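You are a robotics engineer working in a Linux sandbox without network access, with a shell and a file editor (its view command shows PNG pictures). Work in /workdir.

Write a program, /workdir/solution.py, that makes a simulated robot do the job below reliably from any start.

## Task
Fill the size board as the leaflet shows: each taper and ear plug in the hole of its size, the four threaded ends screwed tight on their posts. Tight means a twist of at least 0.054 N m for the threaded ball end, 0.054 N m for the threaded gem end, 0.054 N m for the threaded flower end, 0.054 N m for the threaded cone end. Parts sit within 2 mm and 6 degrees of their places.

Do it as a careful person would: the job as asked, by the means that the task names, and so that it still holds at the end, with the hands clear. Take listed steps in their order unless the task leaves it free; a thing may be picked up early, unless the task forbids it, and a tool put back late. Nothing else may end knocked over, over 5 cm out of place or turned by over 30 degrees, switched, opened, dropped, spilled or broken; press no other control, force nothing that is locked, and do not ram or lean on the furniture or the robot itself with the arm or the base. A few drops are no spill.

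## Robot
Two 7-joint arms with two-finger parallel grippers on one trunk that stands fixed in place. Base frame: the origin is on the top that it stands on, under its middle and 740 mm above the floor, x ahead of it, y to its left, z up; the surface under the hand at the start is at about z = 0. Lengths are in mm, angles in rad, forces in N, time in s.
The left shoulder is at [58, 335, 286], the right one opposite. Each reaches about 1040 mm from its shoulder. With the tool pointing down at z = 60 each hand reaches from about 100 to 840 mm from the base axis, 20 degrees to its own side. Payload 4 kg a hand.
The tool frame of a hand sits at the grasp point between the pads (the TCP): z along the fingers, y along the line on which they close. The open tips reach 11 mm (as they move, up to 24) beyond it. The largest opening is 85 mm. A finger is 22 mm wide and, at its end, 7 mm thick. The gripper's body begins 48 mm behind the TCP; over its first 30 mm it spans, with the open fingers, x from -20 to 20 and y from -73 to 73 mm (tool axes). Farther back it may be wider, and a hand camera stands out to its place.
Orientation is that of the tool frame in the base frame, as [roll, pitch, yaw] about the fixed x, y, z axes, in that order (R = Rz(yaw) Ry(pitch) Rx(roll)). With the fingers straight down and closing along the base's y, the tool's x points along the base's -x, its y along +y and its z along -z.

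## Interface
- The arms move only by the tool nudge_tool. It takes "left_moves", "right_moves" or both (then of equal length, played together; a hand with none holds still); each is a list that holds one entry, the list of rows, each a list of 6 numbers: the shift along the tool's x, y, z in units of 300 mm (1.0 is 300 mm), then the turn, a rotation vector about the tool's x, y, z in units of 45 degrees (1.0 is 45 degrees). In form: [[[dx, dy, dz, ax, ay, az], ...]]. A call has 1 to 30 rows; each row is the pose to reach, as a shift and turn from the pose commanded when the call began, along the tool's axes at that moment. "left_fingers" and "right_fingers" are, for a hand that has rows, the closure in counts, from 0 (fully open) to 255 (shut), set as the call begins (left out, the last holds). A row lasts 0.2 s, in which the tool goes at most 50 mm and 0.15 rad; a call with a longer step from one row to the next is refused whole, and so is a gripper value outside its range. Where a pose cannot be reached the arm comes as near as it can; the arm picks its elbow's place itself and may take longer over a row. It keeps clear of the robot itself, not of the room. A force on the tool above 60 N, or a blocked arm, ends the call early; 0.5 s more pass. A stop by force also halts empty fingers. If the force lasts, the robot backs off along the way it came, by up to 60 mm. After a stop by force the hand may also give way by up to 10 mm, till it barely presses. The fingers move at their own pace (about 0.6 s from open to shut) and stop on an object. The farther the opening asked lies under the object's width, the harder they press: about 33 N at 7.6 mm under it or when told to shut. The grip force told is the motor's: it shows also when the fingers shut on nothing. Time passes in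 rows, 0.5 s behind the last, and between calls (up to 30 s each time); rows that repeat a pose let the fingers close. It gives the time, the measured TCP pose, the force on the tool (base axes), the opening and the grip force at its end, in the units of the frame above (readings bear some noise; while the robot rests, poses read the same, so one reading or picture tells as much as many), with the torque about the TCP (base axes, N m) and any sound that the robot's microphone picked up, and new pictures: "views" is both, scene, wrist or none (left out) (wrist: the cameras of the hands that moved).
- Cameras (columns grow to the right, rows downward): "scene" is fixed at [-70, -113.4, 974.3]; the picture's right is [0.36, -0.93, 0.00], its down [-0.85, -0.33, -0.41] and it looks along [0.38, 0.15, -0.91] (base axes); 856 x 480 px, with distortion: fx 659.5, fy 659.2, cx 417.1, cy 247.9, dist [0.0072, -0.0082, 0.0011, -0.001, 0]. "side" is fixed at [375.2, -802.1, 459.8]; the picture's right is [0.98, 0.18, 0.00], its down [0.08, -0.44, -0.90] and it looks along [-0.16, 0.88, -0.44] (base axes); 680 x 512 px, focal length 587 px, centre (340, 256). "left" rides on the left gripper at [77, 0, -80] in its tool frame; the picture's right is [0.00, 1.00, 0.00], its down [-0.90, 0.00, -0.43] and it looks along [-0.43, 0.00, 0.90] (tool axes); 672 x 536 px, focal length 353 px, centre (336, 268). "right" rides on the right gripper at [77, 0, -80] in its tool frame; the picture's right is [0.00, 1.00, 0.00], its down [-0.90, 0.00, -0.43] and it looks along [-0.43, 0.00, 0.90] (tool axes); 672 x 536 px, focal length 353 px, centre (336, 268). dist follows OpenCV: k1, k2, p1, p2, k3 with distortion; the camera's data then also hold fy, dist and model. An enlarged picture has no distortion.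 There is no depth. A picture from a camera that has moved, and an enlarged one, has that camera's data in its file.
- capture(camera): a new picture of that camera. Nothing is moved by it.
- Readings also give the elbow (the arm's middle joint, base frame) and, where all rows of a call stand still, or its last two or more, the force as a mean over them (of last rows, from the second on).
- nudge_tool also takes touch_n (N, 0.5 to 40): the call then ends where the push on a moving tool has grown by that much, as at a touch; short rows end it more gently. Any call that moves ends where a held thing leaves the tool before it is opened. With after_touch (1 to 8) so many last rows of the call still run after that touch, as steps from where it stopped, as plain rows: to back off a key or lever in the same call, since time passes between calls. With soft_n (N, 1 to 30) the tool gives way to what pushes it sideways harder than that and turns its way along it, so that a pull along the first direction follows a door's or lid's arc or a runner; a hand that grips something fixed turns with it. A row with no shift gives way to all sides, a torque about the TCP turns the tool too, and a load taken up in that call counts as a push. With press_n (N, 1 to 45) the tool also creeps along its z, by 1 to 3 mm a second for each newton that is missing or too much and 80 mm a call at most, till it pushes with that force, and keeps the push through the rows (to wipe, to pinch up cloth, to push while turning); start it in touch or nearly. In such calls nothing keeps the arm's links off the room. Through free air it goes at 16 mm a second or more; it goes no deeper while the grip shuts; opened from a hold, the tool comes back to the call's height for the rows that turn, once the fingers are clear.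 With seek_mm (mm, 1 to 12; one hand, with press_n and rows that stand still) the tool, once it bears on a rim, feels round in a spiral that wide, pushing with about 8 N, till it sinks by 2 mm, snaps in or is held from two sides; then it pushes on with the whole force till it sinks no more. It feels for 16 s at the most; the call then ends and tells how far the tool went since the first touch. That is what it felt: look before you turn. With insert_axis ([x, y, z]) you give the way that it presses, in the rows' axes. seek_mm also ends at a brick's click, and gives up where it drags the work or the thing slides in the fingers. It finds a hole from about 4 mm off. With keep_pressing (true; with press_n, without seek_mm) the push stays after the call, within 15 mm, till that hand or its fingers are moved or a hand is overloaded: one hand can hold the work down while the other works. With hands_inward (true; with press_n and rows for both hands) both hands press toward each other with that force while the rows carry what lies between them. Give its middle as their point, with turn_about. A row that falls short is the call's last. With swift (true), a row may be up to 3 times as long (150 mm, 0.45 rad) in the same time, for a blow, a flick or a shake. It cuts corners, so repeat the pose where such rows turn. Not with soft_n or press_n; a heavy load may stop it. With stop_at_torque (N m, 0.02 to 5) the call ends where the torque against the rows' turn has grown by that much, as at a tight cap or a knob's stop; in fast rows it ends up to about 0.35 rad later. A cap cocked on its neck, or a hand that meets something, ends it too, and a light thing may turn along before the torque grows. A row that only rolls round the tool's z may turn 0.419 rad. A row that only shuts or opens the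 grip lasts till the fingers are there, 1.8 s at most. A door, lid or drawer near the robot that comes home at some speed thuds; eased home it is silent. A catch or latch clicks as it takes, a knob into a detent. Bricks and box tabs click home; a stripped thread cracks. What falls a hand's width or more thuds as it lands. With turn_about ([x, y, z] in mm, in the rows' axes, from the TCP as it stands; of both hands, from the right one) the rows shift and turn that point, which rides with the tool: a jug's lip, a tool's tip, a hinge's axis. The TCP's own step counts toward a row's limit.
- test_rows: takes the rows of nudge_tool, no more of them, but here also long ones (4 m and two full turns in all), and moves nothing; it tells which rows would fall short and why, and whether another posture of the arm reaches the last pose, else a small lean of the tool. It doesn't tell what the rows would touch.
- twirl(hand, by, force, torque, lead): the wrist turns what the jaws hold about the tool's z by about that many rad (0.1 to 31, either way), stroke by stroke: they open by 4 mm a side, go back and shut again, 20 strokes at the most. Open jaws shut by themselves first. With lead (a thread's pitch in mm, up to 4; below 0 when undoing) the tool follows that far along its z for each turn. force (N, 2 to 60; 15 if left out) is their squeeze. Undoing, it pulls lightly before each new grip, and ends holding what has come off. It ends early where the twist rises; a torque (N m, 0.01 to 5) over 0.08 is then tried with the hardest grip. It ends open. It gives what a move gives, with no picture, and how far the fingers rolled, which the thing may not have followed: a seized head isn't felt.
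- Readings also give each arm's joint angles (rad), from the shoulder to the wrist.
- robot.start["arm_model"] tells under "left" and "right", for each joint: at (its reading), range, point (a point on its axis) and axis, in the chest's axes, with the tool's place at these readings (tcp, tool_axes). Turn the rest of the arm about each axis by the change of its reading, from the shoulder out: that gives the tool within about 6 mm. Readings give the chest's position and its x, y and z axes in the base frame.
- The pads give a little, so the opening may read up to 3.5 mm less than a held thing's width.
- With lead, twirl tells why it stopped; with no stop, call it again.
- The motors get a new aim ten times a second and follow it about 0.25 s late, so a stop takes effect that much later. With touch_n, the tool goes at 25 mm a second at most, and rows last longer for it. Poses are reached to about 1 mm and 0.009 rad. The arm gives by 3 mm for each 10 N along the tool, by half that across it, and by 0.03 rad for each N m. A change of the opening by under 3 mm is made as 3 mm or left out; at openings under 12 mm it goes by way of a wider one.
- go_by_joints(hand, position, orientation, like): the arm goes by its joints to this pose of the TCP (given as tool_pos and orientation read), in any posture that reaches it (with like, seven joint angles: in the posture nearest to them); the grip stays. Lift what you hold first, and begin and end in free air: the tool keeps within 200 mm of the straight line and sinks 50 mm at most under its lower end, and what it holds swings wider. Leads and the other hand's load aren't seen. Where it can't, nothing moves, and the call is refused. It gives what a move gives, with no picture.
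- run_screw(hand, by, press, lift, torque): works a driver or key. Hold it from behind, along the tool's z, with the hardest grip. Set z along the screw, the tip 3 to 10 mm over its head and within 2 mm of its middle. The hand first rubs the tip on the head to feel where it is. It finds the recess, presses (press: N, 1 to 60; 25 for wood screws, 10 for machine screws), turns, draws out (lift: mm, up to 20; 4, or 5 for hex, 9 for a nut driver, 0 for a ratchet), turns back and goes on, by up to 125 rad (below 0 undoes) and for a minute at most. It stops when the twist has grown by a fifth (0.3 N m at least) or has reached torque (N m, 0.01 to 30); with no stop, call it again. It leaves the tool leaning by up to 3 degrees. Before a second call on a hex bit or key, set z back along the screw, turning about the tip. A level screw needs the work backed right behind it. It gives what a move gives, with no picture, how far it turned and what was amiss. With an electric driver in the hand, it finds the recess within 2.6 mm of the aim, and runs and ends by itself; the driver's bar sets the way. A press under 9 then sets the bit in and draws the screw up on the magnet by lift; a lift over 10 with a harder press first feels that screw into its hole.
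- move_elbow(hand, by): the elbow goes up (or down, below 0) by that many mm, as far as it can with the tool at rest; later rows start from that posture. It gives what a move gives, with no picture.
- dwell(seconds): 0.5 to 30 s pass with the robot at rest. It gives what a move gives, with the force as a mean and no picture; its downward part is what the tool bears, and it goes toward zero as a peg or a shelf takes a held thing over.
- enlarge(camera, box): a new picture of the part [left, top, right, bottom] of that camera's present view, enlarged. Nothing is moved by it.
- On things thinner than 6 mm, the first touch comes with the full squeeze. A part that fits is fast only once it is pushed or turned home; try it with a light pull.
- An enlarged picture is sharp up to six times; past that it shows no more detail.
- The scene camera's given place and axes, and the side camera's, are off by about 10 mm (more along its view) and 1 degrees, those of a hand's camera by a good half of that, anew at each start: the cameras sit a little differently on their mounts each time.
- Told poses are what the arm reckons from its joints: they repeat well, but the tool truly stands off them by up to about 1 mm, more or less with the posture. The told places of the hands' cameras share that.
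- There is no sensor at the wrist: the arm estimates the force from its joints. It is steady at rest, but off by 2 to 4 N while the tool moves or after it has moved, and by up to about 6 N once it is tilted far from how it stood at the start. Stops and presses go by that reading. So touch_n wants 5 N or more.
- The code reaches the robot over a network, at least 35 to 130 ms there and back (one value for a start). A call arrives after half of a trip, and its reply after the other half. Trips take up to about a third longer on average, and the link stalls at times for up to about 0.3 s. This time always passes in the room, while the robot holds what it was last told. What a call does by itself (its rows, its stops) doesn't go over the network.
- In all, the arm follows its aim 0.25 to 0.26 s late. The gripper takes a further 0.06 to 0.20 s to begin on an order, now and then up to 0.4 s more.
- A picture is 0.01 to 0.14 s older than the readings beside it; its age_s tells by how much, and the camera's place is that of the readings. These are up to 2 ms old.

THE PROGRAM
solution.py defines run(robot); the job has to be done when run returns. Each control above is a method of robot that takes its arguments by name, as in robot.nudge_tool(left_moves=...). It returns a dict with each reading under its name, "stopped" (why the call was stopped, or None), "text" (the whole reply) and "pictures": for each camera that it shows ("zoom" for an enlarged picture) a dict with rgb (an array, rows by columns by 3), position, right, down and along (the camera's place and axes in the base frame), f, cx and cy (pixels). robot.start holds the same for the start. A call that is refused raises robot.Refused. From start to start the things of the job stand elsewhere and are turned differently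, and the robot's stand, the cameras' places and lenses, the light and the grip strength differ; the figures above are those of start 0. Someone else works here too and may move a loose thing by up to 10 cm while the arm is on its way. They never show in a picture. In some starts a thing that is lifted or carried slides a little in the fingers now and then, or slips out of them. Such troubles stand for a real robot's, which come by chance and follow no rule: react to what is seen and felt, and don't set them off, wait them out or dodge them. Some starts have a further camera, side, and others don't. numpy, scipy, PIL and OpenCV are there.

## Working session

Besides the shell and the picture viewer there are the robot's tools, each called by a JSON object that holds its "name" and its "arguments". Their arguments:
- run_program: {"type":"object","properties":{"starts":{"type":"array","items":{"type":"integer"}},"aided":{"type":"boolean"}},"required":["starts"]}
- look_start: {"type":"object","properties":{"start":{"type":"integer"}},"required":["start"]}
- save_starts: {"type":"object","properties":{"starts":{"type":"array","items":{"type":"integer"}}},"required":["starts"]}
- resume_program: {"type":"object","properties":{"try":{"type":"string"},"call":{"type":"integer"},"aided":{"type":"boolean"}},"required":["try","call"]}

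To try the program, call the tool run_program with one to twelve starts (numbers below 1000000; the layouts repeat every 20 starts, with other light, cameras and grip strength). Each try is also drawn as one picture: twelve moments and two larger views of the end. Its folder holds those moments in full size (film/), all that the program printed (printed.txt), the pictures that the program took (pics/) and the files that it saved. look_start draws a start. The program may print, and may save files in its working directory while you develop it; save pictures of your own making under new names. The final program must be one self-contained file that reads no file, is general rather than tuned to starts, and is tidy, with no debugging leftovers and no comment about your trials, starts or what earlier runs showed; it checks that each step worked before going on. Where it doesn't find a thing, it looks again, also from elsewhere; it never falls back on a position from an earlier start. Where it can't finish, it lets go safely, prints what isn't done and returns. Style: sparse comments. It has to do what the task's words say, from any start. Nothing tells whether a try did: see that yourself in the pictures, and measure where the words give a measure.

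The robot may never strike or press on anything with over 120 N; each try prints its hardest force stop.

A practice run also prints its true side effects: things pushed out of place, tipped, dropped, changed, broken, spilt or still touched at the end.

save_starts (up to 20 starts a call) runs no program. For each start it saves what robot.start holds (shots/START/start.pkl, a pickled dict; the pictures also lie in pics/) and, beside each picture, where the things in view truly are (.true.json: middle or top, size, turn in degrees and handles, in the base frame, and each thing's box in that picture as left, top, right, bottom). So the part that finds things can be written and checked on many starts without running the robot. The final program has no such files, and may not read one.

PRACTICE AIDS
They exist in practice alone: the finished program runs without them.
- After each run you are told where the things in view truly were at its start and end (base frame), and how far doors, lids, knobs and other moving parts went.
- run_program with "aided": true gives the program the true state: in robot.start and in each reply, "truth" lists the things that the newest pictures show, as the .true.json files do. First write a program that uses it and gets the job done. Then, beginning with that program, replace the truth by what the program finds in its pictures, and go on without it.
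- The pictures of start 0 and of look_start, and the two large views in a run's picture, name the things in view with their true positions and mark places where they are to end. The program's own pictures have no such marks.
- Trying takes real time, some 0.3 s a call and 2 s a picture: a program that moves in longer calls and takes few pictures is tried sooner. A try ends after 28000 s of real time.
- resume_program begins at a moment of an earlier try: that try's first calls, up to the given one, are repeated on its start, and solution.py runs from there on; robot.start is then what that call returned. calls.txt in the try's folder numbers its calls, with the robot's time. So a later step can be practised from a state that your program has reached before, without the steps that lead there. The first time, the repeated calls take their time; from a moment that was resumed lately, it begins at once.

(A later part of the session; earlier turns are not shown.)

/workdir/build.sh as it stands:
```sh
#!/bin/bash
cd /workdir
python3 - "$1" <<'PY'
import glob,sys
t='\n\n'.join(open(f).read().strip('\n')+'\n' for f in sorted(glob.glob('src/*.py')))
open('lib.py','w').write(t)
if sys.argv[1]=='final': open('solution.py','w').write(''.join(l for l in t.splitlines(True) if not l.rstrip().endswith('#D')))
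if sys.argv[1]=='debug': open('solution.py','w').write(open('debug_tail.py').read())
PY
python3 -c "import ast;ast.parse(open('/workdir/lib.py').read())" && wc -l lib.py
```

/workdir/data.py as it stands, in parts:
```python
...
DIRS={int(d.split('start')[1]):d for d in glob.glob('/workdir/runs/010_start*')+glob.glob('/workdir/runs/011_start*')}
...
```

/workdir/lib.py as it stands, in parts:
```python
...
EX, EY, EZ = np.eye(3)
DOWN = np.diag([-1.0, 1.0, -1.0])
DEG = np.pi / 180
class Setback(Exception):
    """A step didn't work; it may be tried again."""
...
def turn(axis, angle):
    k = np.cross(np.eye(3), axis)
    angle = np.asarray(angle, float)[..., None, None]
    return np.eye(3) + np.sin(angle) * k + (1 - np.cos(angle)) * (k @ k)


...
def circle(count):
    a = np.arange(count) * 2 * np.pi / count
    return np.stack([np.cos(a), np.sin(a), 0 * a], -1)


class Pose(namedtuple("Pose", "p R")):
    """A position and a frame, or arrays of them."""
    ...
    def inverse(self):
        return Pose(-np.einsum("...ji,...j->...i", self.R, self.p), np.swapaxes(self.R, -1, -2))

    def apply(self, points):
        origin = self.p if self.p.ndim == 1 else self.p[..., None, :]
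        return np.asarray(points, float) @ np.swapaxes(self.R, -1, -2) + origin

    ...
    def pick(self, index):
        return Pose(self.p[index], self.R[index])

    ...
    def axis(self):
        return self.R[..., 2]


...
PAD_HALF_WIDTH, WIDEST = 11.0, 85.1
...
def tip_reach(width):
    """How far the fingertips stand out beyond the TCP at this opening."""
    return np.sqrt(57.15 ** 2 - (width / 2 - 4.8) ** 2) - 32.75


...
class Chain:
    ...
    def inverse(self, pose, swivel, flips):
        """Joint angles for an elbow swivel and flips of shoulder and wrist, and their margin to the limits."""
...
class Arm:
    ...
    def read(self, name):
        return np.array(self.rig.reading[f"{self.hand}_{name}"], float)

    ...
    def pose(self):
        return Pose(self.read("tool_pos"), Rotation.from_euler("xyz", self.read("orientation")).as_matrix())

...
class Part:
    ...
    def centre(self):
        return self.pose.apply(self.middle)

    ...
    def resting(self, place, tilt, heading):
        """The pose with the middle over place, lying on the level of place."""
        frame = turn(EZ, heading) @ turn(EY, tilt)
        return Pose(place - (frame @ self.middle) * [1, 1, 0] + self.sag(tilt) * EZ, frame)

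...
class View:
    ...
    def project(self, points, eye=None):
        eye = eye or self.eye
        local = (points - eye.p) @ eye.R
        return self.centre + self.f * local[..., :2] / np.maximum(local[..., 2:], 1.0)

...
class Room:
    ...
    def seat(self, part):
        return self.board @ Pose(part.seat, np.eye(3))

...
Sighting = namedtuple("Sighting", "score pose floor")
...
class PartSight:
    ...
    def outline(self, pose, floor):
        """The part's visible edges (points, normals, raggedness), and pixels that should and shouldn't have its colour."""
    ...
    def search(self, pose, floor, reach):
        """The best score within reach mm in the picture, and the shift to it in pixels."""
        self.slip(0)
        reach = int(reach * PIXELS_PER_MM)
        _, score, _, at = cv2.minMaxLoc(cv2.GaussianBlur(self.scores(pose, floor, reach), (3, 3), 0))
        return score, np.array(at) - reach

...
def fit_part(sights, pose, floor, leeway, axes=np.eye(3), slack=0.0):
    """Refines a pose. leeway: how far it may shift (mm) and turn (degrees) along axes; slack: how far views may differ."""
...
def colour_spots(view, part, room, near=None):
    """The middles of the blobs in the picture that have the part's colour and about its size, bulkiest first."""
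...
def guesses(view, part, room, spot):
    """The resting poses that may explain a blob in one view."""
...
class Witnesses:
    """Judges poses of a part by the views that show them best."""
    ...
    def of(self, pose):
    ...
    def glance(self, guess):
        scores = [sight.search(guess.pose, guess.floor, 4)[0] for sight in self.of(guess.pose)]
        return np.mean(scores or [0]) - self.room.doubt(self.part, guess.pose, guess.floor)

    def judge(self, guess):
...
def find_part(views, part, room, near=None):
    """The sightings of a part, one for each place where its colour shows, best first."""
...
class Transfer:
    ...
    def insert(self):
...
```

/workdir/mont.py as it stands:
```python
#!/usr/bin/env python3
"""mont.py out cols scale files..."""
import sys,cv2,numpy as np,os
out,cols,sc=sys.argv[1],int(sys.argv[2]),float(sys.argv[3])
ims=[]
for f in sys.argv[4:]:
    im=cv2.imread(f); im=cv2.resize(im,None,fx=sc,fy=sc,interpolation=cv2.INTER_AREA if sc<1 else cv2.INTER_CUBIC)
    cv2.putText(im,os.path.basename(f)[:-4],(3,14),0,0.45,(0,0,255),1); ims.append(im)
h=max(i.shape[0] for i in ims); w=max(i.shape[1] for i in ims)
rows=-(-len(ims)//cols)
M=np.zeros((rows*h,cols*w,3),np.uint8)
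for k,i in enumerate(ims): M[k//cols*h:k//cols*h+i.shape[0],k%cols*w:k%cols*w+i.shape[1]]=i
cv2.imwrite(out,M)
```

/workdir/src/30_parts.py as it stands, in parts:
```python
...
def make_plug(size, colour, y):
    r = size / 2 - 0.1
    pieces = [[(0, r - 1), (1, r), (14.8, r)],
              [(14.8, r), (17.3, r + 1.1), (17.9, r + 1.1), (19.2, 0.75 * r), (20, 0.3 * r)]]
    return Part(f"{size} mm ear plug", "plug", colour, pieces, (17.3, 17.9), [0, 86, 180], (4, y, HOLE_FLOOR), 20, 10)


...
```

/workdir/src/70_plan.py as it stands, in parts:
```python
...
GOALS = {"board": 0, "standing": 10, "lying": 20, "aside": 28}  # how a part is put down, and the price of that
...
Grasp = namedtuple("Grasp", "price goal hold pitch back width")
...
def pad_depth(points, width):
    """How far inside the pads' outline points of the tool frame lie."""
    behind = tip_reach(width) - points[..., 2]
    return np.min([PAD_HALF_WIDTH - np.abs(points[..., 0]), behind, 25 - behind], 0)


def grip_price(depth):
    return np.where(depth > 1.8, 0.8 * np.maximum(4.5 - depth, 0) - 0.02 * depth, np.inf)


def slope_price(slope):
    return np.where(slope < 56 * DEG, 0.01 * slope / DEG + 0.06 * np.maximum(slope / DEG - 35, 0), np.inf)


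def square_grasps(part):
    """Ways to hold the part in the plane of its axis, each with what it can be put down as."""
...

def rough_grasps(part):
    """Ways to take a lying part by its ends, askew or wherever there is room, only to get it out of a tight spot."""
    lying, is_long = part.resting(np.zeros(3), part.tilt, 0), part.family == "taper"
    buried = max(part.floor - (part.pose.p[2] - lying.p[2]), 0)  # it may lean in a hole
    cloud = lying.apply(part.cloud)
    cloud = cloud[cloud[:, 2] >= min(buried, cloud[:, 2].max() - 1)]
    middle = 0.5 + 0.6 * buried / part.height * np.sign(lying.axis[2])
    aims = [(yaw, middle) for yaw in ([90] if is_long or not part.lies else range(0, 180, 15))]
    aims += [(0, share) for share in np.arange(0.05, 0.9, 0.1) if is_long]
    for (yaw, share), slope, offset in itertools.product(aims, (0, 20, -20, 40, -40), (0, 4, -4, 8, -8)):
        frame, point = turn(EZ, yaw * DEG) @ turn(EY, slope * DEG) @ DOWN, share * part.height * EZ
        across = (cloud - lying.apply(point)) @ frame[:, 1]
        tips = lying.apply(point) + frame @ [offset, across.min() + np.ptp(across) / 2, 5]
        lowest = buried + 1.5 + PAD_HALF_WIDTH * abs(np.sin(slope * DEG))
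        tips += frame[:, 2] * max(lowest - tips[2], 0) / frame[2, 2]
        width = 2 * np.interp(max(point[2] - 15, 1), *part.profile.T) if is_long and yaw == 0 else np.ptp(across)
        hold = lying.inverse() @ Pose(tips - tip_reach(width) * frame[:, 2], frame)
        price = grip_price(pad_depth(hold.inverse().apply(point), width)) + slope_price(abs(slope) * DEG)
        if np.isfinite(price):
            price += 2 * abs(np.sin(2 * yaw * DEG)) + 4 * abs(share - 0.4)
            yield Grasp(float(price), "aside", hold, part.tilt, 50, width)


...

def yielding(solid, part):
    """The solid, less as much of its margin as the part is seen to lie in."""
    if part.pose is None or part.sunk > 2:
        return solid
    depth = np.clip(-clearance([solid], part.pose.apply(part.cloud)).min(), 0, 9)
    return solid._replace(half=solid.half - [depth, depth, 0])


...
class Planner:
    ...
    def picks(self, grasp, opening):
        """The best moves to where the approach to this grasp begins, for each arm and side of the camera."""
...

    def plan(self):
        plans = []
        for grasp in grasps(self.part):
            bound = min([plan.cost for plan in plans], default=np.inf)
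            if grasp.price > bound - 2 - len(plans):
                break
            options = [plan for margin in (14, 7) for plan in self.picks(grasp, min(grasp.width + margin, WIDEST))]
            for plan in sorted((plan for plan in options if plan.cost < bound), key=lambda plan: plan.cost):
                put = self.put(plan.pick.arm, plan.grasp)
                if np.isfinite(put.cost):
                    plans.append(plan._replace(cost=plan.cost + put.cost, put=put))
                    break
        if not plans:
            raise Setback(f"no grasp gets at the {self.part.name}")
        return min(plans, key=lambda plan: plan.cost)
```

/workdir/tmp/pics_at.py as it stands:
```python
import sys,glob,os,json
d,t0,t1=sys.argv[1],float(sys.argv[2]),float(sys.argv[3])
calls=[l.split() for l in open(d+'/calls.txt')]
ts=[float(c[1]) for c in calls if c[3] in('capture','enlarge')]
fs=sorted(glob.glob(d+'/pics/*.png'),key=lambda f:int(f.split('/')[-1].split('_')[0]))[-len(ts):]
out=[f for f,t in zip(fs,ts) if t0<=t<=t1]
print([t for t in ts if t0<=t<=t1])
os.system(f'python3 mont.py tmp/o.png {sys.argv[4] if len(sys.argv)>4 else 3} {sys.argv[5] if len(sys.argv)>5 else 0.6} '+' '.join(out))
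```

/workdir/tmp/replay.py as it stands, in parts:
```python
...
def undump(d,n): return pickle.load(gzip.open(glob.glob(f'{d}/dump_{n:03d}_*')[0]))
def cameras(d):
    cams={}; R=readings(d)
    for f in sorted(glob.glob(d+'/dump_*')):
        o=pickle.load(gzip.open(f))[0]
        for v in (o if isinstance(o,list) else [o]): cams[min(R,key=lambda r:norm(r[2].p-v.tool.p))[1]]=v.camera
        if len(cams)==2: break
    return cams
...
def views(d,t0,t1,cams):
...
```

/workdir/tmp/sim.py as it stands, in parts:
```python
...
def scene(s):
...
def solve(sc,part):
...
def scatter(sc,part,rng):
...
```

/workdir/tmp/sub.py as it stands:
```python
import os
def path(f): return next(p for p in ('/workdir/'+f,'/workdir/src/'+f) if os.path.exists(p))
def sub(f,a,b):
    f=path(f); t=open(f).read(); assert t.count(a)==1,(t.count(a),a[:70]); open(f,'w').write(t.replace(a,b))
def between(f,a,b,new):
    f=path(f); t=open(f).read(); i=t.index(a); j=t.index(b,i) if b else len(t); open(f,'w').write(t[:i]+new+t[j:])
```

```bash
cd /workdir; rm -f DROP; (ROLL=1 timeout 560 python3 tmp/sim.py drop 0 60 > tmp/a.txt 2>&1 &  ROLL=1 timeout 560 python3 tmp/sim.py drop 60 120 > tmp/b.txt 2>&1; wait); cat tmp/a.txt tmp/b.txt | cut -c1-200; grep -A12 -n "PART 12 mm ear plug" runs/029_start3023/trace.txt | cut -c1-150 | head -70
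```

```text
10 L 8 threaded cone end [223.  12.   6.] b [-82. -58.] 114 -89 l:aside(7) l:standing(12)[z268] l:board(3) True
11 L 1 14 mm taper [453. 134.  16.] b [149. 213.] 114 10 l:lying(8) r:standing(8)[z274] r:board(2) True
25 L 5 16 mm taper [415. 249.   8.] b [110. 179.] 90 -77 !no grasp gets  False
29 L 14 12 mm taper [275. -61.  26.] b [-30. -31.] 90 95 r:standing(9) r:board(2)[try20] True
35 L 1 20 mm taper [ 360. -238.   19.] b [  55. -158.] 74 -33 r:standing(7) r:board(2)[try20] True
36 L 4 16 mm taper [458. 124.   8.] b [153. 204.] 90 -74 !no grasp gets  False
42 L 0 threaded ball end [236. 140.  23.] b [-19. 120.] 88 160 r:standing(12)[z400] r:board(2) True
45 L 14 18 mm ear plug [105. 293.  10.] b [-201.  323.] 86 55 !no grasp gets  False
53 L 8 12 mm taper [455. 659.   6.] b [148. 590.] 90 -1 !no grasp gets  False
n 60 bad 4
60 L 1 20 mm taper [293. 505.  10.] b [-10. 585.] 90 -4 !no grasp gets  False
83 L 8 20 mm taper [ 258. -206.   14.] b [ -46. -276.] 108 -146 l:lying(6) l:standing(6)[z280] l:board(2) True
84 L 7 threaded ball end [226. 176.  27.] b [-29. 106.] 88 102 r:standing(10)[z400] r:board(2) True
85 L 7 12 mm taper [ 119. -190.    8.] b [-136. -260.] 102 172 r:standing(11)[try10] r:board(2) True
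93 L 14 threaded cone end [  16. -288.    6.] b [-289. -258.] 114 156 !no grasp gets  False
94 L 0 18 mm taper [ 103. -111.    9.] b [-153. -130.] 90 170 r:standing(12)[try10] r:board(2) True
96 L 13 threaded ball end [ 70. 275.   7.] b [-235.  206.] 88 14 !no grasp gets  False
98 L 3 threaded cone end [50. 34.  6.] b [-255.   65.] 114 105 !no grasp gets  False
111 L 5 16 mm taper [336. -47.  30.] b [  32. -117.] 56 71 r:standing(6) r:board(2)[try20] True
112 L 2 14 mm taper [ 345. -173.   16.] b [  40. -142.] 90 -12 r:standing(10)[z287] r:board(2) True
118 L 4 threaded cone end [699. 425.   7.] b [394. 505.] 89 -45 !no grasp gets  False
119 L 4 threaded cone end [284. 510.   6.] b [-21. 590.] 114 6 !no grasp gets  False
n 60 bad 6
102:PART 12 mm ear plug 756
103-  seen 2 0.75 [ 257.5 -423.2   10. ] 0 0
104-  plan right standing angle 5 pitch 0 open 28 cost 15.1 [ 400. -451.   58.]
105-  near 0.65 [-0.1  0.4  0. ]
106-  grip 13.9 14.0 [-0.1 -0.7  0.3]
107-  held [0.72, 0.69] [ 0.4  0.2 -0.2] [-0.1  0.9  0. ] w 13.9
108-  held [0.68, 0.69] [-0.1 -0.2  0.2] [ 0.  -0.1 -0. ] w 13.9
109-  down [-0.2  0.2  0.2] [-0.2  1.   1.5]
110:PART 12 mm ear plug 816
111-  seen 2 0.78 [ 399.4 -450.3   10. ] 0 0
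112-  plan right board angle 0 pitch 0 open 28 cost 2.5 [309.  54. 134.]
113-  near 0.68 [0.  0.3 0. ]
114-  grip 13.9 14.0 [ 0.2 -0.5  0. ]
115-  held [0.67, 0.65] [ 0.   0.1 -0.3] [-0.1  0.4 -0. ] w 13.9
116-DROP 12 mm ear plug [331.  45. 110.]
117-Setback with the 12 mm ear plug: dropped for practice.
118:PART 12 mm ear plug 857
119-  dump 6 inspect
120-  board 0.92 [-0.1 -2.5  0. ]
121-  dump 7 board
122-Setback with the 12 mm ear plug: it was elsewhere.
123:PART 12 mm ear plug 1115
124-  seen 3 0.46 [295.4 132.9   9.9] 0 0
125-  plan left board angle 0 pitch 0 open 28 cost 3.2 [309.  54. 134.]
126-  near 0.54 [-0.5 -0.8 -0. ]
127-  grip 11.6 14.0 [ 0.2  0.3 -0.3]
128-  held [0.61, 0.61] [-0.8  0.1 -0.1] [ 0.  -2.1  0. ] w 11.6
129-  board 0.98 [ 0.  -0.3  0. ]
130-  held [0.64, 0.65] [-0.7 -0.1 -0. ] [-0.  -2.9 -0. ] w 11.6
131-  board 0.98 [0.2 0.2 0. ]
132-  held [0.65, 0.65] [-0.8  0.  -0. ] [ 0.  -2.2  0. ] w 11.6
133-  touch [-0.  -0.1  4.2] [-0.5  0.  -0.8]
134-  press [-0.2 -0.6  3.9] [-2.6  0.9  8.4]
135-  seek [-5.   0.4  3.6] stopped in row 4 (left hand): it sank and bears again, or is held from two sides; the commanded pose is now the measured o
--
140:PART 12 mm ear plug 1236
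141-  seen 3 0.47 [430.5 389.    9.9] 0 0
142-  plan left board angle 0 pitch 0 open 28 cost 2.5 [309.  54. 134.]
143-  near 0.47 [-0.3  0.7 -0. ]
144-  grip 11.6 14.0 [-0.3  0.2  0.8]
145-  held [0.73, 0.73] [ 2.3  0.  -0.4] [-0.  10.1 -0. ] w 11.6
146-  dump 9 held
147-  board 0.97 [-0.2  0.2  0. ]
148-  held [0.85, 0.85] [ 0.4 -0.  -0.1] [-0.   2.6 -0. ] w 11.6
149-  board 0.98 [ 0.3 -0.1  0. ]
150-  held [0.86, 0.86] [ 0.1  0.  -0.1] [-0.   1.6  0. ] w 11.6
151-  touch [ 0.3 -0.2  4.5] [ 1.4  0.  -1.8]
152-  press [ 0.4 -0.1  4.3] [-1.6  1.7  8.3]
--
157:PART 12 mm ear plug 1331
158-  seen 2 0.78 [ 128.7 -119.9   10. ] 180 0
159-  plan right lying angle 125 pitch -86 open 28 cost 28.7 [136. 150.  56.]
160-  near 0.44 [0.5 0.1 0. ]
161-  grip 12.1 14.0 [ 0.1  0.2 -0.2]
162-  held [0.37, 0.37] [-0.1  0.2 -0.6] [-0.   2.6 -0. ] w 12.1
163-  dump 10 held
164-  held [0.45, 0.45] [0.4 0.1 0.3] [-0.  -0.7 -0.1] w 12.1
165-  dump 11 held
166-  down [ 0.6  0.2 -0.8] [-0.6  1.7  0.8]
167:PART 12 mm ear plug 1402
168-  seen 2 0.79 [120.3 154.6   6.4] 86 0
169-  plan left standing angle 36 pitch 0 open 28 cost 17.9 [160. 133.  60.]
170-  near 0.88 [ 1.6 -1.6  0. ]
171-  grip 13.9 14.0 [ 0.7 -0.2 -0.4]
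172-  held [0.79, 0.79] [-0.8 -0.   0.1] [-0.   0.8 -0. ] w 13.9
173-  held [0.87, 0.87] [ 0.1 -0.   0.1] [0.  0.5 0. ] w 13.9
174-  down [ 0.1 -0.5 -1.2] [-1.7  0.3 -2.1]
175:PART 12 mm ear plug 1461
176-  seen 2 0.78 [160.7 149.5  10.1] 0 0
177-  plan right board angle 0 pitch 0 open 28 cost 3.9 [309.  54. 134.]
```

```bash
cd /workdir; cp -r src bak/src_029; python3 - <<'E'
import sys; sys.path.insert(0,'tmp')
from sub import *
between('src/70_plan.py','def rough_grasps(part):','def yielding(', '''def rough_grasps(part, rng, scatter):
    """Ways to take a part by its ends, askew or wherever there is room, only to get it out of a tight spot."""
    lying, is_long = part.resting(np.zeros(3), part.tilt, 0), part.family == "taper"
    buried = max(part.floor - (part.pose.p[2] - lying.p[2]), 0)  # it may lean in a hole
    cloud = lying.apply(part.cloud)
    cloud = cloud[cloud[:, 2] >= min(buried, cloud[:, 2].max() - 1)]
    middle = 0.5 + 0.6 * buried / part.height * np.sign(lying.axis[2])
    aims = [(yaw, middle) for yaw in ([90, 90] if is_long else range(0, 180, 15) if part.lies else [90])]
    aims += [(0, share) for share in np.arange(0.05, 0.9, 0.1) if is_long]
    for (aim, share), slope, offset in itertools.product(aims, (0, 20, -20, 40, -40), (0, 4, -4, 8, -8)):
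        yaw, slope, roll, offset = [aim, slope, 0, offset] + scatter * rng.uniform(-1, 1, 4) * [8, 15, 12, 2]
        frame, point = turn(EZ, yaw * DEG) @ turn(EY, slope * DEG) @ turn(EX, roll * DEG) @ DOWN, share * part.height * EZ
        across = (cloud - lying.apply(point)) @ frame[:, 1]
        width, side = np.ptp(across), across.min() + np.ptp(across) / 2
        if is_long and aim == 0:
            width, side = 2 * np.interp(max(point[2] - 15, 1), *part.profile.T), 0
        tips = lying.apply(point) + frame @ [offset, side, 5]
        lowest = buried + 1.5 + np.abs(frame[2, :2]) @ [PAD_HALF_WIDTH, width / 2 + 10]
        tips += frame[:, 2] * max(lowest - tips[2], 0) / frame[2, 2]
        hold = lying.inverse() @ Pose(tips - tip_reach(width) * frame[:, 2], frame)
        price = grip_price(pad_depth(hold.inverse().apply(point), width)) + slope_price(abs(slope) * DEG)
        if np.isfinite(price):
            price += 2 * abs(np.sin(2 * yaw * DEG)) + 4 * abs(share - 0.4)
            yield Grasp(float(price), "aside", hold, part.tilt, 50, width)


def grasps(part, effort):
    """Ways to take the part, cheapest first. A kind that has failed is dearer; after many tries they are varied."""
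    rng = np.random.default_rng([part.tries, effort])
    found = [] if effort else square_grasps(part)
    found += rough_grasps(part, rng, min(effort, 1)) if part.tilt > 25 * DEG else []
    failed = [goal for goal, _ in part.failures]
    whims = rng.uniform(0, max(part.tries - 3, 0), len(found))
    return sorted((g._replace(price=g.price + GOALS[g.goal] + 4 * failed.count(g.goal) + whim * (g.goal != "board"))
                   for g, whim in zip(found, whims)), key=lambda g: g.price)


''')
between('src/70_plan.py','    def plan(self):','        if not plans:','''    def plans(self, effort):
        plans = []
        for grasp in grasps(self.part, effort):
            bound = min([plan.cost for plan in plans], default=np.inf)
            if grasp.price > bound - 2 - len(plans):
                break
            margins = (5,) if effort else (14, 7)
            options = [plan for margin in margins for plan in self.picks(grasp, min(grasp.width + margin, WIDEST))]
            for plan in sorted((plan for plan in options if plan.cost < bound), key=lambda plan: plan.cost):
                put = self.put(plan.pick.arm, plan.grasp)
                if np.isfinite(put.cost):
                    plans.append(plan._replace(cost=plan.cost + put.cost, put=put))
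                    break
        return plans

''')
s=open('src/70_plan.py').read()
i=s.index('        if not plans:\n            raise Setback(f"no grasp')
s=s[:i]+'''    def plan(self):
        for effort in range(8):
            plans = self.plans(effort)
            if plans:
                return min(plans, key=lambda plan: plan.cost)
        self.part.tries += 1
        raise Setback(f"no grasp gets at the {self.part.name}")
'''
open('src/70_plan.py','w').write(s)
E
tail -32 src/70_plan.py; ./build.sh; cat > tmp/t_seeds.py <<'E'
import sys; sys.path.insert(0,'tmp')
from sim import *
for seed in map(int,sys.argv[1:]):
    rng=np.random.default_rng(seed); s=rng.choice(sorted(DIRS)); sc=scene(s); k=rng.integers(14); part=sc.room.parts[k]
    for p in sc.room.parts[:k]: p.done=True; p.pose=sc.room.seat(p)
    scatter(sc,part,rng); c,t=part.centre.round(),round(part.tilt/DEG); hd=round(np.degrees(np.arctan2(*part.pose.axis[1::-1])))
    t0=time.time(); out,ok=solve(sc,part)
    print(seed,'L',s,part.name,c,t,hd,' '.join(out),ok,round(time.time()-t0),flush=True)
E
export ROLL=1; (python3 tmp/t_seeds.py 25 36 45 53 60 > tmp/a.txt 2>&1 & python3 tmp/t_seeds.py 93 96 98 118 119 > tmp/b.txt 2>&1; wait); cat tmp/a.txt tmp/b.txt
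```

```text
            shifts = [away * share for share in (0, 0.12, 0.3, 0.6, 1)] + [(part.sunk + 10) * EZ]
            tried = sum(6 * np.exp(-norm((poses.R - frame).reshape(-1, 9)) / 0.8) for _, frame in part.failures)
            for arm in self.finishers if grasp.goal == "board" else self.arms:
                price = gap_price(way_gap(arm, poses, shifts, hand_spheres(opening), self.solids[arm], part.floor))
                if np.isfinite(price).any():
                    starts = poses.shifted(away)
                    price += tried + 0.5 * np.maximum(10 - sight_gap(arm.eyes(starts), part.centre, self.solids[arm][1:]), 0)
                    pick = cheapest(arm, starts, price, self.solids[arm], [poses])
                    yield Plan(grasp.price + pick.cost + 8 / (opening - grasp.width), held, opening, pick, None)

    def plans(self, effort):
        plans = []
        for grasp in grasps(self.part, effort):
            bound = min([plan.cost for plan in plans], default=np.inf)
            if grasp.price > bound - 2 - len(plans):
                break
            margins = (5,) if effort else (14, 7)
            options = [plan for margin in margins for plan in self.picks(grasp, min(grasp.width + margin, WIDEST))]
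            for plan in sorted((plan for plan in options if plan.cost < bound), key=lambda plan: plan.cost):
                put = self.put(plan.pick.arm, plan.grasp)
                if np.isfinite(put.cost):
                    plans.append(plan._replace(cost=plan.cost + put.cost, put=put))
                    break
        return plans

    def plan(self):
        for effort in range(8):
            plans = self.plans(effort)
            if plans:
                return min(plans, key=lambda plan: plan.cost)
        self.part.tries += 1
        raise Setback(f"no grasp gets at the {self.part.name}")
2024 lib.py
25 L 5 16 mm taper [415. 249.   8.] 90 -77 !no grasp gets  False 5
36 L 4 16 mm taper [458. 124.   8.] 90 -74 l:aside(15)[try01][z297] l:standing(6) l:board(2) True 5
45 L 14 18 mm ear plug [105. 293.  10.] 86 55 !no grasp gets  False 5
53 L 8 12 mm taper [455. 659.   6.] 90 -1 !no grasp gets  False 2
60 L 1 20 mm taper [293. 505.  10.] 90 -4 !no grasp gets  False 5
93 L 14 threaded cone end [  16. -288.    6.] 114 156 !no grasp gets  False 3
96 L 13 threaded ball end [ 70. 275.   7.] 88 14 !no grasp gets  False 4
98 L 3 threaded cone end [50. 34.  6.] 114 105 !no grasp gets  False 3
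118 L 4 threaded cone end [699. 425.   7.] 89 -45 !no grasp gets  False 3
119 L 4 threaded cone end [284. 510.   6.] 114 6 !no grasp gets  False 2
```

```bash
cd /workdir; python3 tmp/pics_at.py runs/029_start3023 1116 1160 4 0.45; cp tmp/o.png tmp/o1.png;python3 tmp/pics_at.py runs/029_start3023 1237 1275 4 0.45; python3 mont.py tmp/o2.png 1 1 tmp/o1.png tmp/o.png
```

```text
[1153.5]
[1242.9, 1248.3, 1257.7, 1263.1, 1271.6]
```

View /workdir/tmp/o2.png

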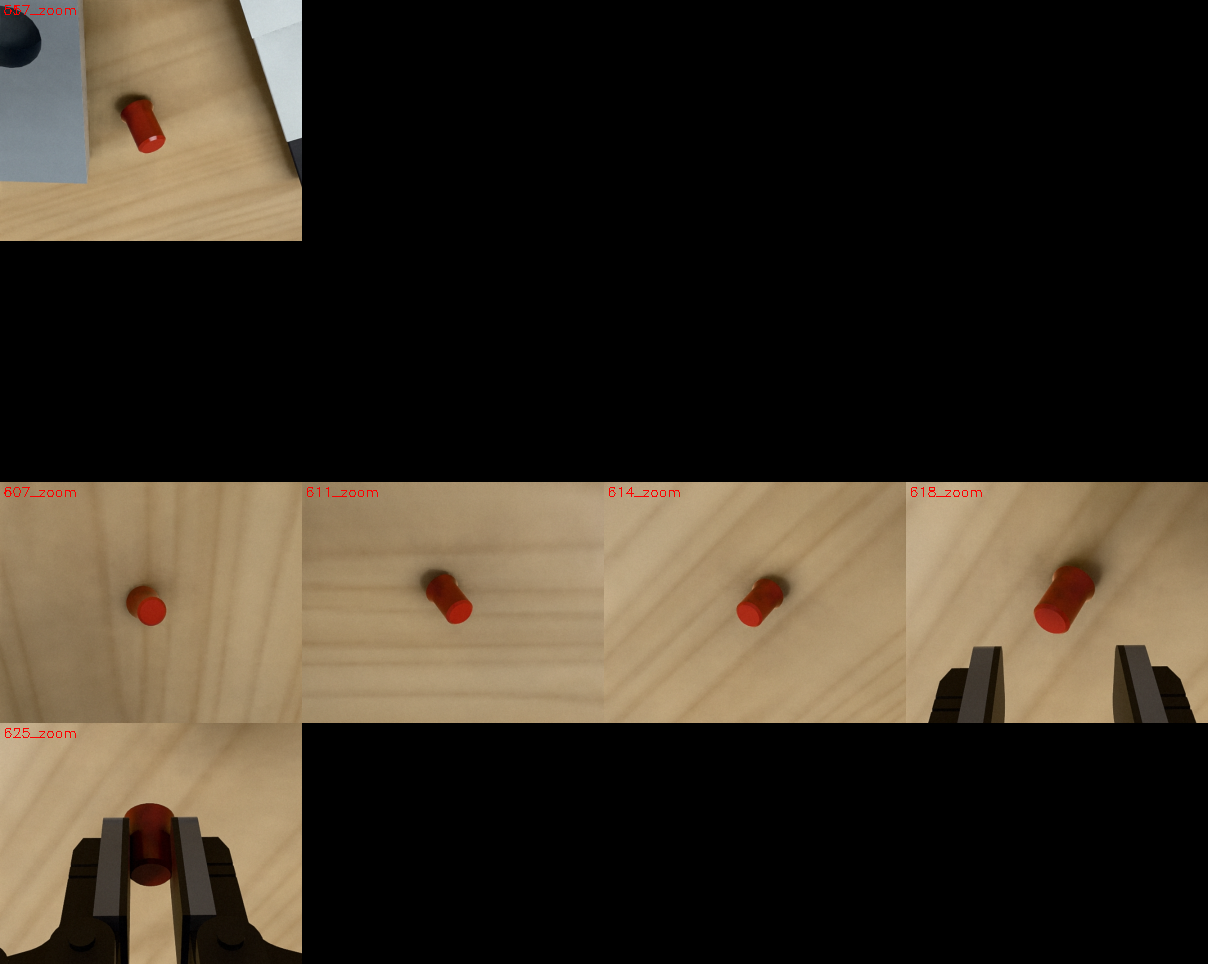

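```bash
cd /workdir; cat > tmp/t_inv.py <<'E'
import sys; sys.path.insert(0,'tmp')
from replay import *
d='runs/029_start3023'
cams=cameras(d); _,room,_,_=undump(d,7); room.ground=0
part=room.parts[5]
for t0,t1,c in ((1237,1258,[430.5,389,10]),(1116,1150,[295.4,132.9,10])):
    V=views(d,t0,t1,cams); c=np.array(c); print(len(V))
    if not V: continue
    W=Witnesses(V,part,room)
    for tilt in (0,np.pi):
        g=Sighting(0,part.resting(c*[1,1,0],tilt,0),0)
        f=W.judge(g); print(tilt,W.glance(g),f.score,f.pose.apply(part.middle),[round(s.search(f.pose,0,3)[0],2) for s in W.of(f.pose)])
    for v in V:
        for spot in colour_spots(v,part,room,c):
            print([(round(g.score,2),round(np.degrees(np.arccos(g.pose.axis[2]))),round(W.glance(g),2)) for g in guesses(v,part,room,spot)])
    print([(s.score,s.pose.axis) for s in find_part(V,part,room,c)])
    ims=[]
    for s in W.of(f.pose):
        im=cv2.resize(s.view.rgb,None,fx=2,fy=2); 
        for p in s.view.project(f.pose.apply(s.outline(f.pose,0)[0])): cv2.circle(im,tuple(int(2*a+.5) for a in p),1,(0,255,0),-1)
        ims.append(np.vstack([im,cv2.resize(np.dstack([s.colour*255]*3).astype(np.uint8),None,fx=2,fy=2)]))
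    cv2.imwrite('tmp/o.png',np.hstack(ims)[...,::-1])
E
python3 tmp/t_inv.py
```

```text
3
0 0.47919654846191406 0.47969286780280973 [430.43 389.08   9.95] [0.49, 0.48, 0.46]
3.141592653589793 0.3906464397907257 0.41191470549570997 [430.09 389.03   9.98] [0.48, 0.47, 0.42]
[(0.5, 0, np.float64(0.48)), (0.54, 86, np.float64(0.39)), (0.53, 86, np.float64(0.48)), (0.48, 86, np.float64(0.53)), (0.48, 180, np.float64(0.39))]
[(0.88, 86, np.float64(0.53)), (0.83, 86, np.float64(0.46))]
[(0.84, 86, np.float64(0.53)), (0.84, 86, np.float64(0.51))]
[(np.float64(0.4694256396984995), array([-0., -0.,  1.]))]
0
```

View /workdir/tmp/o.png

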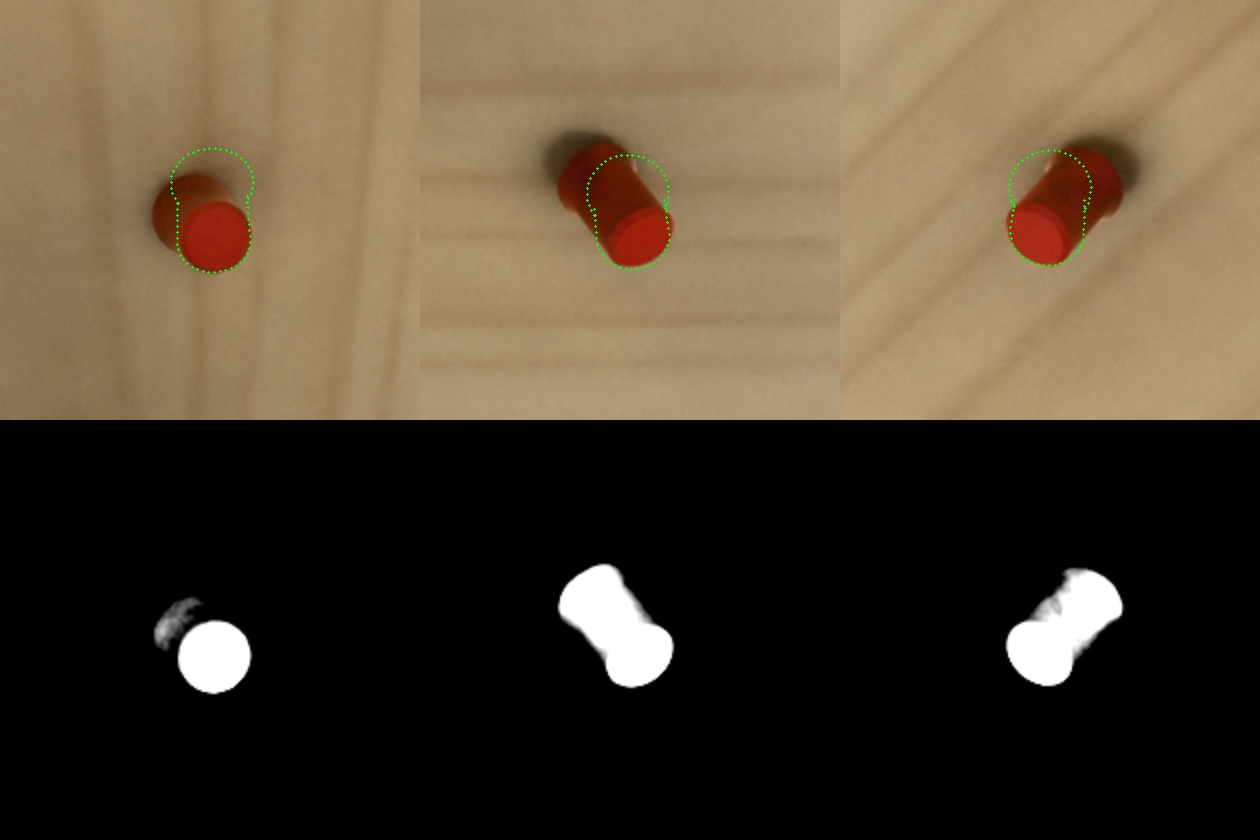

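```bash
cd /workdir; cat > tmp/t_inv.py <<'E'
import sys; sys.path.insert(0,'tmp')
from replay import *
d='runs/029_start3023'
cams=cameras(d); _,room,_,_=undump(d,7); room.ground=0
part=room.parts[5]
for t0,t1,c in ((1237,1258,[430.5,389,10]),(1116,1170,[295.4,132.9,10])):
    V=views(d,t0,t1,cams)[:3]; c=np.array(c); print(len(V))
    for rests in ([0,86,150,180],[0,86,158,180],[0,86,165,180]):
        part.rests=np.array(rests)*DEG
        s=find_part(V,part,room,c)[0]; W=Witnesses(V,part,room); f=s
        for _ in range(3): f=fit_part(list(W.of(s.pose)),f.pose,0,[30,30,10,30,30,30],slack=3)
        print(rests[2],round(s.score,2),np.degrees(np.arccos(s.pose.axis[2])).round(),'free',round(f.score,2),np.degrees(np.arccos(f.pose.axis[2])).round(),f.pose.apply(part.middle))
E
python3 tmp/t_inv.py; grep -h "seen" runs/02[3-9]*/trace.txt | awk '$3<0.6' | wc -l;  grep -h "seen" runs/02[3-9]*/trace.txt | wc -l; for d in runs/02[3-9]*; do [ -f $d/trace.txt ] && awk -v d=$d '/^PART/{p=$0} /  seen/{if($3<0.6) print d,p,$0}' $d/trace.txt; done
```

```text
3
150 0.82 150.0 free 0.86 150.0 [431.69 391.2   11.21]
158 0.81 152.0 free 0.86 150.0 [431.69 391.19  11.19]
165 0.8 153.0 free 0.86 150.0 [431.69 391.19  11.2 ]
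2
150 0.84 150.0 free 0.89 150.0 [297.51 134.16  10.98]
158 0.83 153.0 free 0.89 150.0 [297.49 134.16  10.94]
165 0.61 164.0 free 0.89 150.0 [297.51 134.15  10.98]
31
964
runs/023_start405 PART threaded cone end 1590   seen 3 0.46 [ 254.7 -112.6   16.1] 89 9
runs/023_start771 PART threaded gem end 2238   seen 3 0.57 [ 477.3 -137.9    8.5] 127 0
runs/023_start771 PART threaded gem end 2524   seen 3 0.42 [ 431.1 -456.5    8.5] 125 0
runs/024_start1001 PART 14 mm ear plug 13054   seen 3 0.39 [265.7 177.8   7.5] 80 0
runs/024_start1026 PART threaded cone end 2407   seen 3 0.59 [  59.1 -131.7   10.9] 0 0
runs/024_start1048 PART threaded flower end 3705   seen 3 0.58 [ 160.9 -111.8    8.5] 74 0
runs/024_start1094 PART threaded ball end 3306   seen 3 0.53 [368.3  46.   39. ] 0 28
runs/024_start1094 PART threaded ball end 3400   seen 3 0.46 [430.5 360.2  11. ] 0 0
runs/024_start1094 PART threaded ball end 3846   seen 3 0.45 [328.8 -83.   27.4] 88 20
runs/024_start1094 PART threaded ball end 3889   seen 3 0.53 [328.6 -80.5  27.4] 88 20
runs/024_start1094 PART threaded ball end 3914   seen 3 0.47 [327.7 -79.6  27.4] 88 20
runs/024_start1094 PART threaded ball end 3981   seen 3 0.4 [428.5 262.   11. ] 0 0
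runs/024_start1094 PART threaded ball end 4228   seen 3 0.47 [432.3 356.5  11. ] 0 0
runs/024_start1094 PART threaded ball end 4328   seen 3 0.47 [430.9 360.6  11. ] 0 0
runs/024_start1094 PART threaded ball end 4402   seen 3 0.46 [429.8 361.3  11. ] 0 0
runs/024_start1094 PART threaded ball end 4467   seen 3 0.46 [429.3 360.8  11. ] 0 0
runs/024_start1094 PART threaded cone end 5179   seen 3 0.59 [ 140.  -332.4    5.6] 114 0
runs/024_start1115 PART 20 mm taper 1755   seen 3 0.43 [499.3 402.8   6.3] 90 0.0
runs/024_start1115 PART 20 mm taper 1858   seen 3 0.57 [407.4 407.3   5.1] 91 0.0
runs/024_start1115 PART 20 mm taper 1903   seen 3 0.52 [407.3 407.4   4.9] 91 0.0
runs/024_start1115 PART 20 mm taper 2212   seen 3 0.58 [267.8  -9.   23.9] 92 0.0
runs/024_start1115 PART 16 mm ear plug 3288   seen 3 0.49 [193.9   8.3   8.5] 85 0
runs/024_start1115 PART 16 mm ear plug 3369   seen 3 0.55 [ 128.8 -111.8    8.4] 87 0
runs/026_start2027 PART threaded cone end 2035   seen 3 0.58 [ 114.6 -182.9    7.2] 89 0
runs/026_start2035 PART threaded cone end 1920   seen 3 0.58 [ 278.2 -189.3   16.2] 89 9
runs/029_start3023 PART 12 mm ear plug 1115   seen 3 0.46 [295.4 132.9   9.9] 0 0
runs/029_start3023 PART 12 mm ear plug 1236   seen 3 0.47 [430.5 389.    9.9] 0 0
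runs/029_start3065 PART 20 mm taper 1615   seen 3 0.48 [119.2 151.1   5.1] 91 0.0
runs/029_start3110 PART 20 mm taper 824   seen 3 0.58 [156.8 174.6   9.8] 89 0.0
runs/029_start3152 PART 20 mm taper 1572   seen 3 0.5 [ 93.1 154.9   4.2] 90 0.0
runs/029_start3152 PART 16 mm ear plug 2508   seen 3 0.53 [ 324.7 -425.    10. ] 0 0
```

```bash
cd /workdir; sed -i 's/(17.3, 17.9), \[0, 86, 180\]/(17.3, 17.9), [0, 86, 152, 180]/' src/30_parts.py; grep -n "152, 180" src/30_parts.py; awk '/^PART threaded ball end 3981/,/^PART threaded gem/' runs/024_start1094/trace.txt | cut -c1-140 | grep -v -e joints -e board -e dump | head -60; python3 tmp/pics_at.py runs/024_start1094 4229 4290 4 0.45
```

```text
89:    return Part(f"{size} mm ear plug", "plug", colour, pieces, (17.3, 17.9), [0, 86, 152, 180], (4, y, HOLE_FLOOR), 20, 10)
PART threaded ball end 3981
  seen 3 0.4 [428.5 262.   11. ] 0 0
  near 0.39 [-2.  -2.4  0. ]
  grip 19.6 15.0 [-0.1  0.  -0.2]
Setback with the threaded ball end: the fingers didn't get hold of the threaded ball end.
PART threaded ball end 4015
Setback with the threaded ball end: it was elsewhere.
PART threaded ball end 4228
  seen 3 0.47 [432.3 356.5  11. ] 0 0
  near 0.45 [ 1.8 -1.1 -0. ]
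  grip 12.1 15.0 [-0.8 -0.2 -0.5]
  held [0.6, 0.58] [ 1. -0. -0.] [ 0.   5.4 -0. ] w 12.1
  held [0.61, 0.61] [ 0.3  0.1 -0. ] [-0.   2.1  0. ] w 12.1
  held [0.57, 0.59] [-0.4 -0.2  0.4] [-0.   0.8  0. ] w 12.1
  down [ 0.2 -0.1  0.7] [-0.4 -1.   0.7]
Setback with the threaded ball end: stopped in row 6 (left hand): the force on the tool changed by as much as was asked; the commanded pose 
PART threaded ball end 4328
  seen 3 0.47 [430.9 360.6  11. ] 0 0
  near 0.44 [ 1.9 -0.6 -0. ]
  grip 12.1 15.0 [-0.1  0.1 -0.2]
  held [0.59, 0.61] [ 0.6 -0.1  0.1] [-0.1  3.7 -0. ] w 12.1
  held [0.6, 0.6] [-0.1  0.1 -0. ] [ 0.   1.1 -0. ] w 12.1
  held [0.61, 0.61] [ 0.3  0.1 -0.1] [ 0.   2.2 -0. ] w 12.1
  down [0.5 0.2 0.7] [-0.8  0.7  0.4]
Setback with the threaded ball end: stopped in row 6 (left hand): the force on the tool changed by as much as was asked; the commanded pose 
PART threaded ball end 4402
  seen 3 0.46 [429.8 361.3  11. ] 0 0
  near 0.46 [ 1.  -1.8 -0. ]
  grip 12.1 15.0 [-0.2  0.3 -0.3]
  held [0.6, 0.59] [ 0.8  0.2 -0.2] [-0.   3.3  0. ] w 12.1
  held [0.6, 0.6] [ 0.3 -0.2 -0. ] [ 0.   2.4 -0. ] w 12.1
  held [0.6, 0.61] [ 0.4 -0.1  0.1] [-0.   1.6 -0. ] w 11.5
  down [-0.4 -0.2  1.2] [-0.7  1.9  0.2]
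Setback with the threaded ball end: stopped in row 6 (left hand): the force on the tool changed by as much as was asked; the commanded pose 
PART threaded ball end 4467
  seen 3 0.46 [429.3 360.8  11. ] 0 0
  near 0.47 [-1.8 -0.5 -0. ]
  grip 12.1 15.0 [ 0.3  0.4 -0.4]
  held [0.57, 0.59] [ 0.3  0.  -0.2] [-0.   2.5  0. ] w 12.1
  held [0.61, 0.6] [ 0.3  0.  -0. ] [ 0.   2.6 -0. ] w 12.1
  held [0.62, 0.63] [-0.2  0.2  0.5] [0.  0.4 0.1] w 12.1
  down [ 0.5 -0.3  0.4] [-2.5  1.6  3.2]
Setback with the threaded ball end: stopped in row 6 (left hand): the force on the tool changed by as much as was asked; the commanded pose 
PART threaded ball end 4526
Setback with the threaded ball end: it was elsewhere.
PART threaded gem end 4771
[4271.4, 4276.4, 4281.7, 4289.7]
```

View /workdir/tmp/o.png

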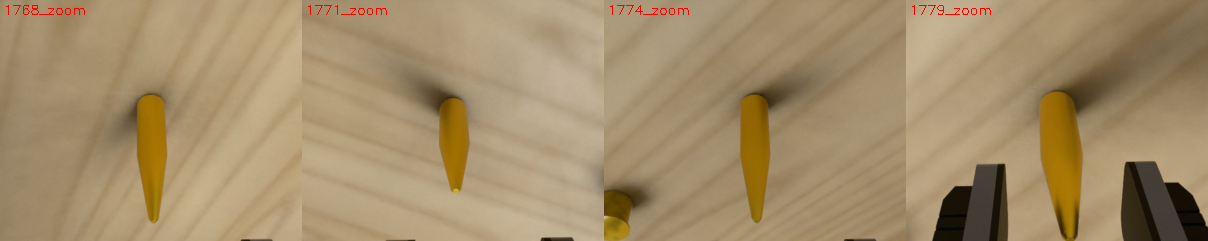

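```bash
cd /workdir; cat runs/024_start1094/printed.txt | cut -c1-110 | uniq -c | head -50; awk '/^PART 12 mm taper/,/^PART 14 mm taper/' runs/024_start1094/trace.txt | cut -c1-140 | grep -v -e joints | head -30; grep -n -A22 -m1 "PART threaded ball end" runs/024_start1094/trace.txt | cut -c1-140
```

```text
      1 DROP 14 mm taper [336.  25. 110.]
      1 Setback with the 14 mm taper: dropped for practice.
      1 Setback with the 14 mm taper: it was elsewhere.
      1 DROP 16 mm taper [355. -23. 110.]
      1 Setback with the 16 mm taper: dropped for practice.
      1 DROP 20 mm taper [ 356. -106.  111.]
      1 Setback with the 20 mm taper: dropped for practice.
      1 Setback with the 20 mm taper: it was elsewhere.
      1 Setback with the 20 mm taper: stopped in row 5 (right hand): the force on the tool changed by as much as was a
      1 DROP 12 mm ear plug [299.  25. 111.]
      1 Setback with the 12 mm ear plug: dropped for practice.
      1 Setback with the 14 mm ear plug: the 14 mm ear plug isn't where it was.
      1 Setback with the 14 mm ear plug: it was elsewhere.
      1 DROP 14 mm ear plug [319.   4. 110.]
      1 Setback with the 14 mm ear plug: dropped for practice.
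      1 Setback with the 14 mm ear plug: it was elsewhere.
      1 REFUSED it found no way there; nothing moved
      1 Setback with the 14 mm ear plug: the 14 mm ear plug doesn't go in.
      1 DROP 20 mm ear plug [  77. -175.  110.]
      1 Setback with the 20 mm ear plug: dropped for practice.
      1 Setback with the 20 mm ear plug: it was elsewhere.
      3 REFUSED it found no way there; nothing moved
      1 Setback with the threaded ball end: the threaded ball end doesn't get tight.
      1 Setback with the threaded ball end: it was elsewhere.
      1 Setback with the threaded ball end: stopped in row 4 (left hand): the force on the tool changed by as much as 
      1 DROP threaded ball end [436. 340. 111.]
      1 Setback with the threaded ball end: dropped for practice.
      2 Setback with the threaded ball end: it was elsewhere.
      2 Setback with the threaded ball end: no grasp gets at the threaded ball end.
      1 Setback with the threaded ball end: the fingers didn't get hold of the threaded ball end.
      1 Setback with the threaded ball end: it was elsewhere.
      4 Setback with the threaded ball end: stopped in row 6 (left hand): the force on the tool changed by as much as 
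      1 Setback with the threaded ball end: it was elsewhere.
      1 Setback with the threaded cone end: the arm fell short.
      1 Setback with the 12 mm taper: it was elsewhere.
      1 Setback with the 12 mm taper: stopped in row 2 (left hand): the force on the tool changed by as much as was as
      1 END real 2899 cpu 440
PART 12 mm taper 255
  seen 2 0.93 [268.4 238.7  36.5] 0 16
  plan right board angle 0 pitch 0 open 26 cost 4.0 [357.  53. 145.]
  near 0.91 [ 0.3 -0.7 -0. ]
  grip 12.1 11.8 [ 0.6 -0.1  0.3]
  held [0.76, 0.76] [-0.8  0.  -0.1] [-0.2 -0.5 -0. ] w 12.1
  board 1.0 [-0.4  0.5  0. ]
  held [0.77, 0.77] [-0.  0.  0.] [ 0.   0.1 -0. ] w 12.1
  board 1.0 [-0.3 -0.   0. ]
  held [0.76, 0.76] [ 0.1 -0.   0. ] [ 0.   0.1 -0. ] w 12.1
  touch [-0.1  0.6  0. ] [-0.3 -1.5  6.8]
  press [0.  0.6 0. ] [-0.6 -1.6  7.1]
  board 1.0 [0. 0. 0.]
  check 12 mm taper 0.82 0.82
  dump 1 seat
PART 14 mm taper 363
PART 12 mm taper 5550
  dump 46 inspect
Setback with the 12 mm taper: it was elsewhere.
PART 12 mm taper 5788
  seen 2 0.88 [127.7 -54.6   5.8] 89 0.0
  plan right lying angle 89 pitch 90 open 26 cost 24.6 [ 99. 150.  56.]
  near 0.89 [ 0.2 -0.5  0. ]
  grip 11.5 11.8 [-0.5 -0.1  0.1]
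  held [0.79, 0.8] [ 0.3 -0.1 -1. ] [-0.  -1.2  0.2] w 11.5
  held [0.75, 0.75] [-1.6 -0.1  1.6] [-0.   1.9  0.2] w 11.5
  dump 47 held
  down [ 0.  -0.1 -0.4] [ 0.6 -1.7 -0.4]
PART 12 mm taper 5854
  seen 2 0.82 [ 95.8 149.2   5.8] 90 0.0
278:PART threaded ball end 2850
279-  seen 2 0.79 [ 135.1 -147.     7.4] 88 0
280-  plan right standing angle 58 pitch 20 open 29 cost 18.0 [141. 144.  58.]
281-  near 0.84 [0.2 0.2 0. ]
282-  grip 14.4 15.0 [ 0.4 -0.3 -0.2]
283-  held [0.67, 0.67] [ 0.1 -0.  -0.2] [-0.   0.6 -0.1] w 14.4
284-REFUSED it found no way there; nothing moved
285-REFUSED it found no way there; nothing moved
286-REFUSED it found no way there; nothing moved
287-  held [0.72, 0.71] [-0.4  0.2  0.2] [ 0.  -0.9  0. ] w 14.4
288-  down [ 0.6 -0.3  0.7] [-1.5  0.8 -0.7]
289-PART threaded ball end 2918
290-  seen 2 0.83 [129.5 149.2  11. ] 0 0
291-  plan right board angle 0 pitch 0 open 29 cost 4.1 [252.  45. 126.]
292-  near 0.77 [ 0.2  0.7 -0. ]
293-  grip 14.0 15.0 [ 0.3 -0.1  0.5]
294-  held [0.72, 0.71] [ 0.  -0.   0.1] [-0.   2.2  0. ] w 14.0
295-  board 0.99 [-1.2 -0.4  0. ]
296-  held [0.73, 0.73] [-0.2 -0.   0. ] [ 0.  -0.7 -0. ] w 14.0
297-  board 0.99 [0.4 0.2 0. ]
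298-  held [0.72, 0.72] [-0.2 -0.1  0. ] [ 0.  -0.9 -0. ] w 14.0
299-  touch [-0.1  0.4  2. ] [-0.5 -2.1 -1.3]
300-  press [-0.1  0.4  2. ] [-1.9 -4.6  8.4]
```

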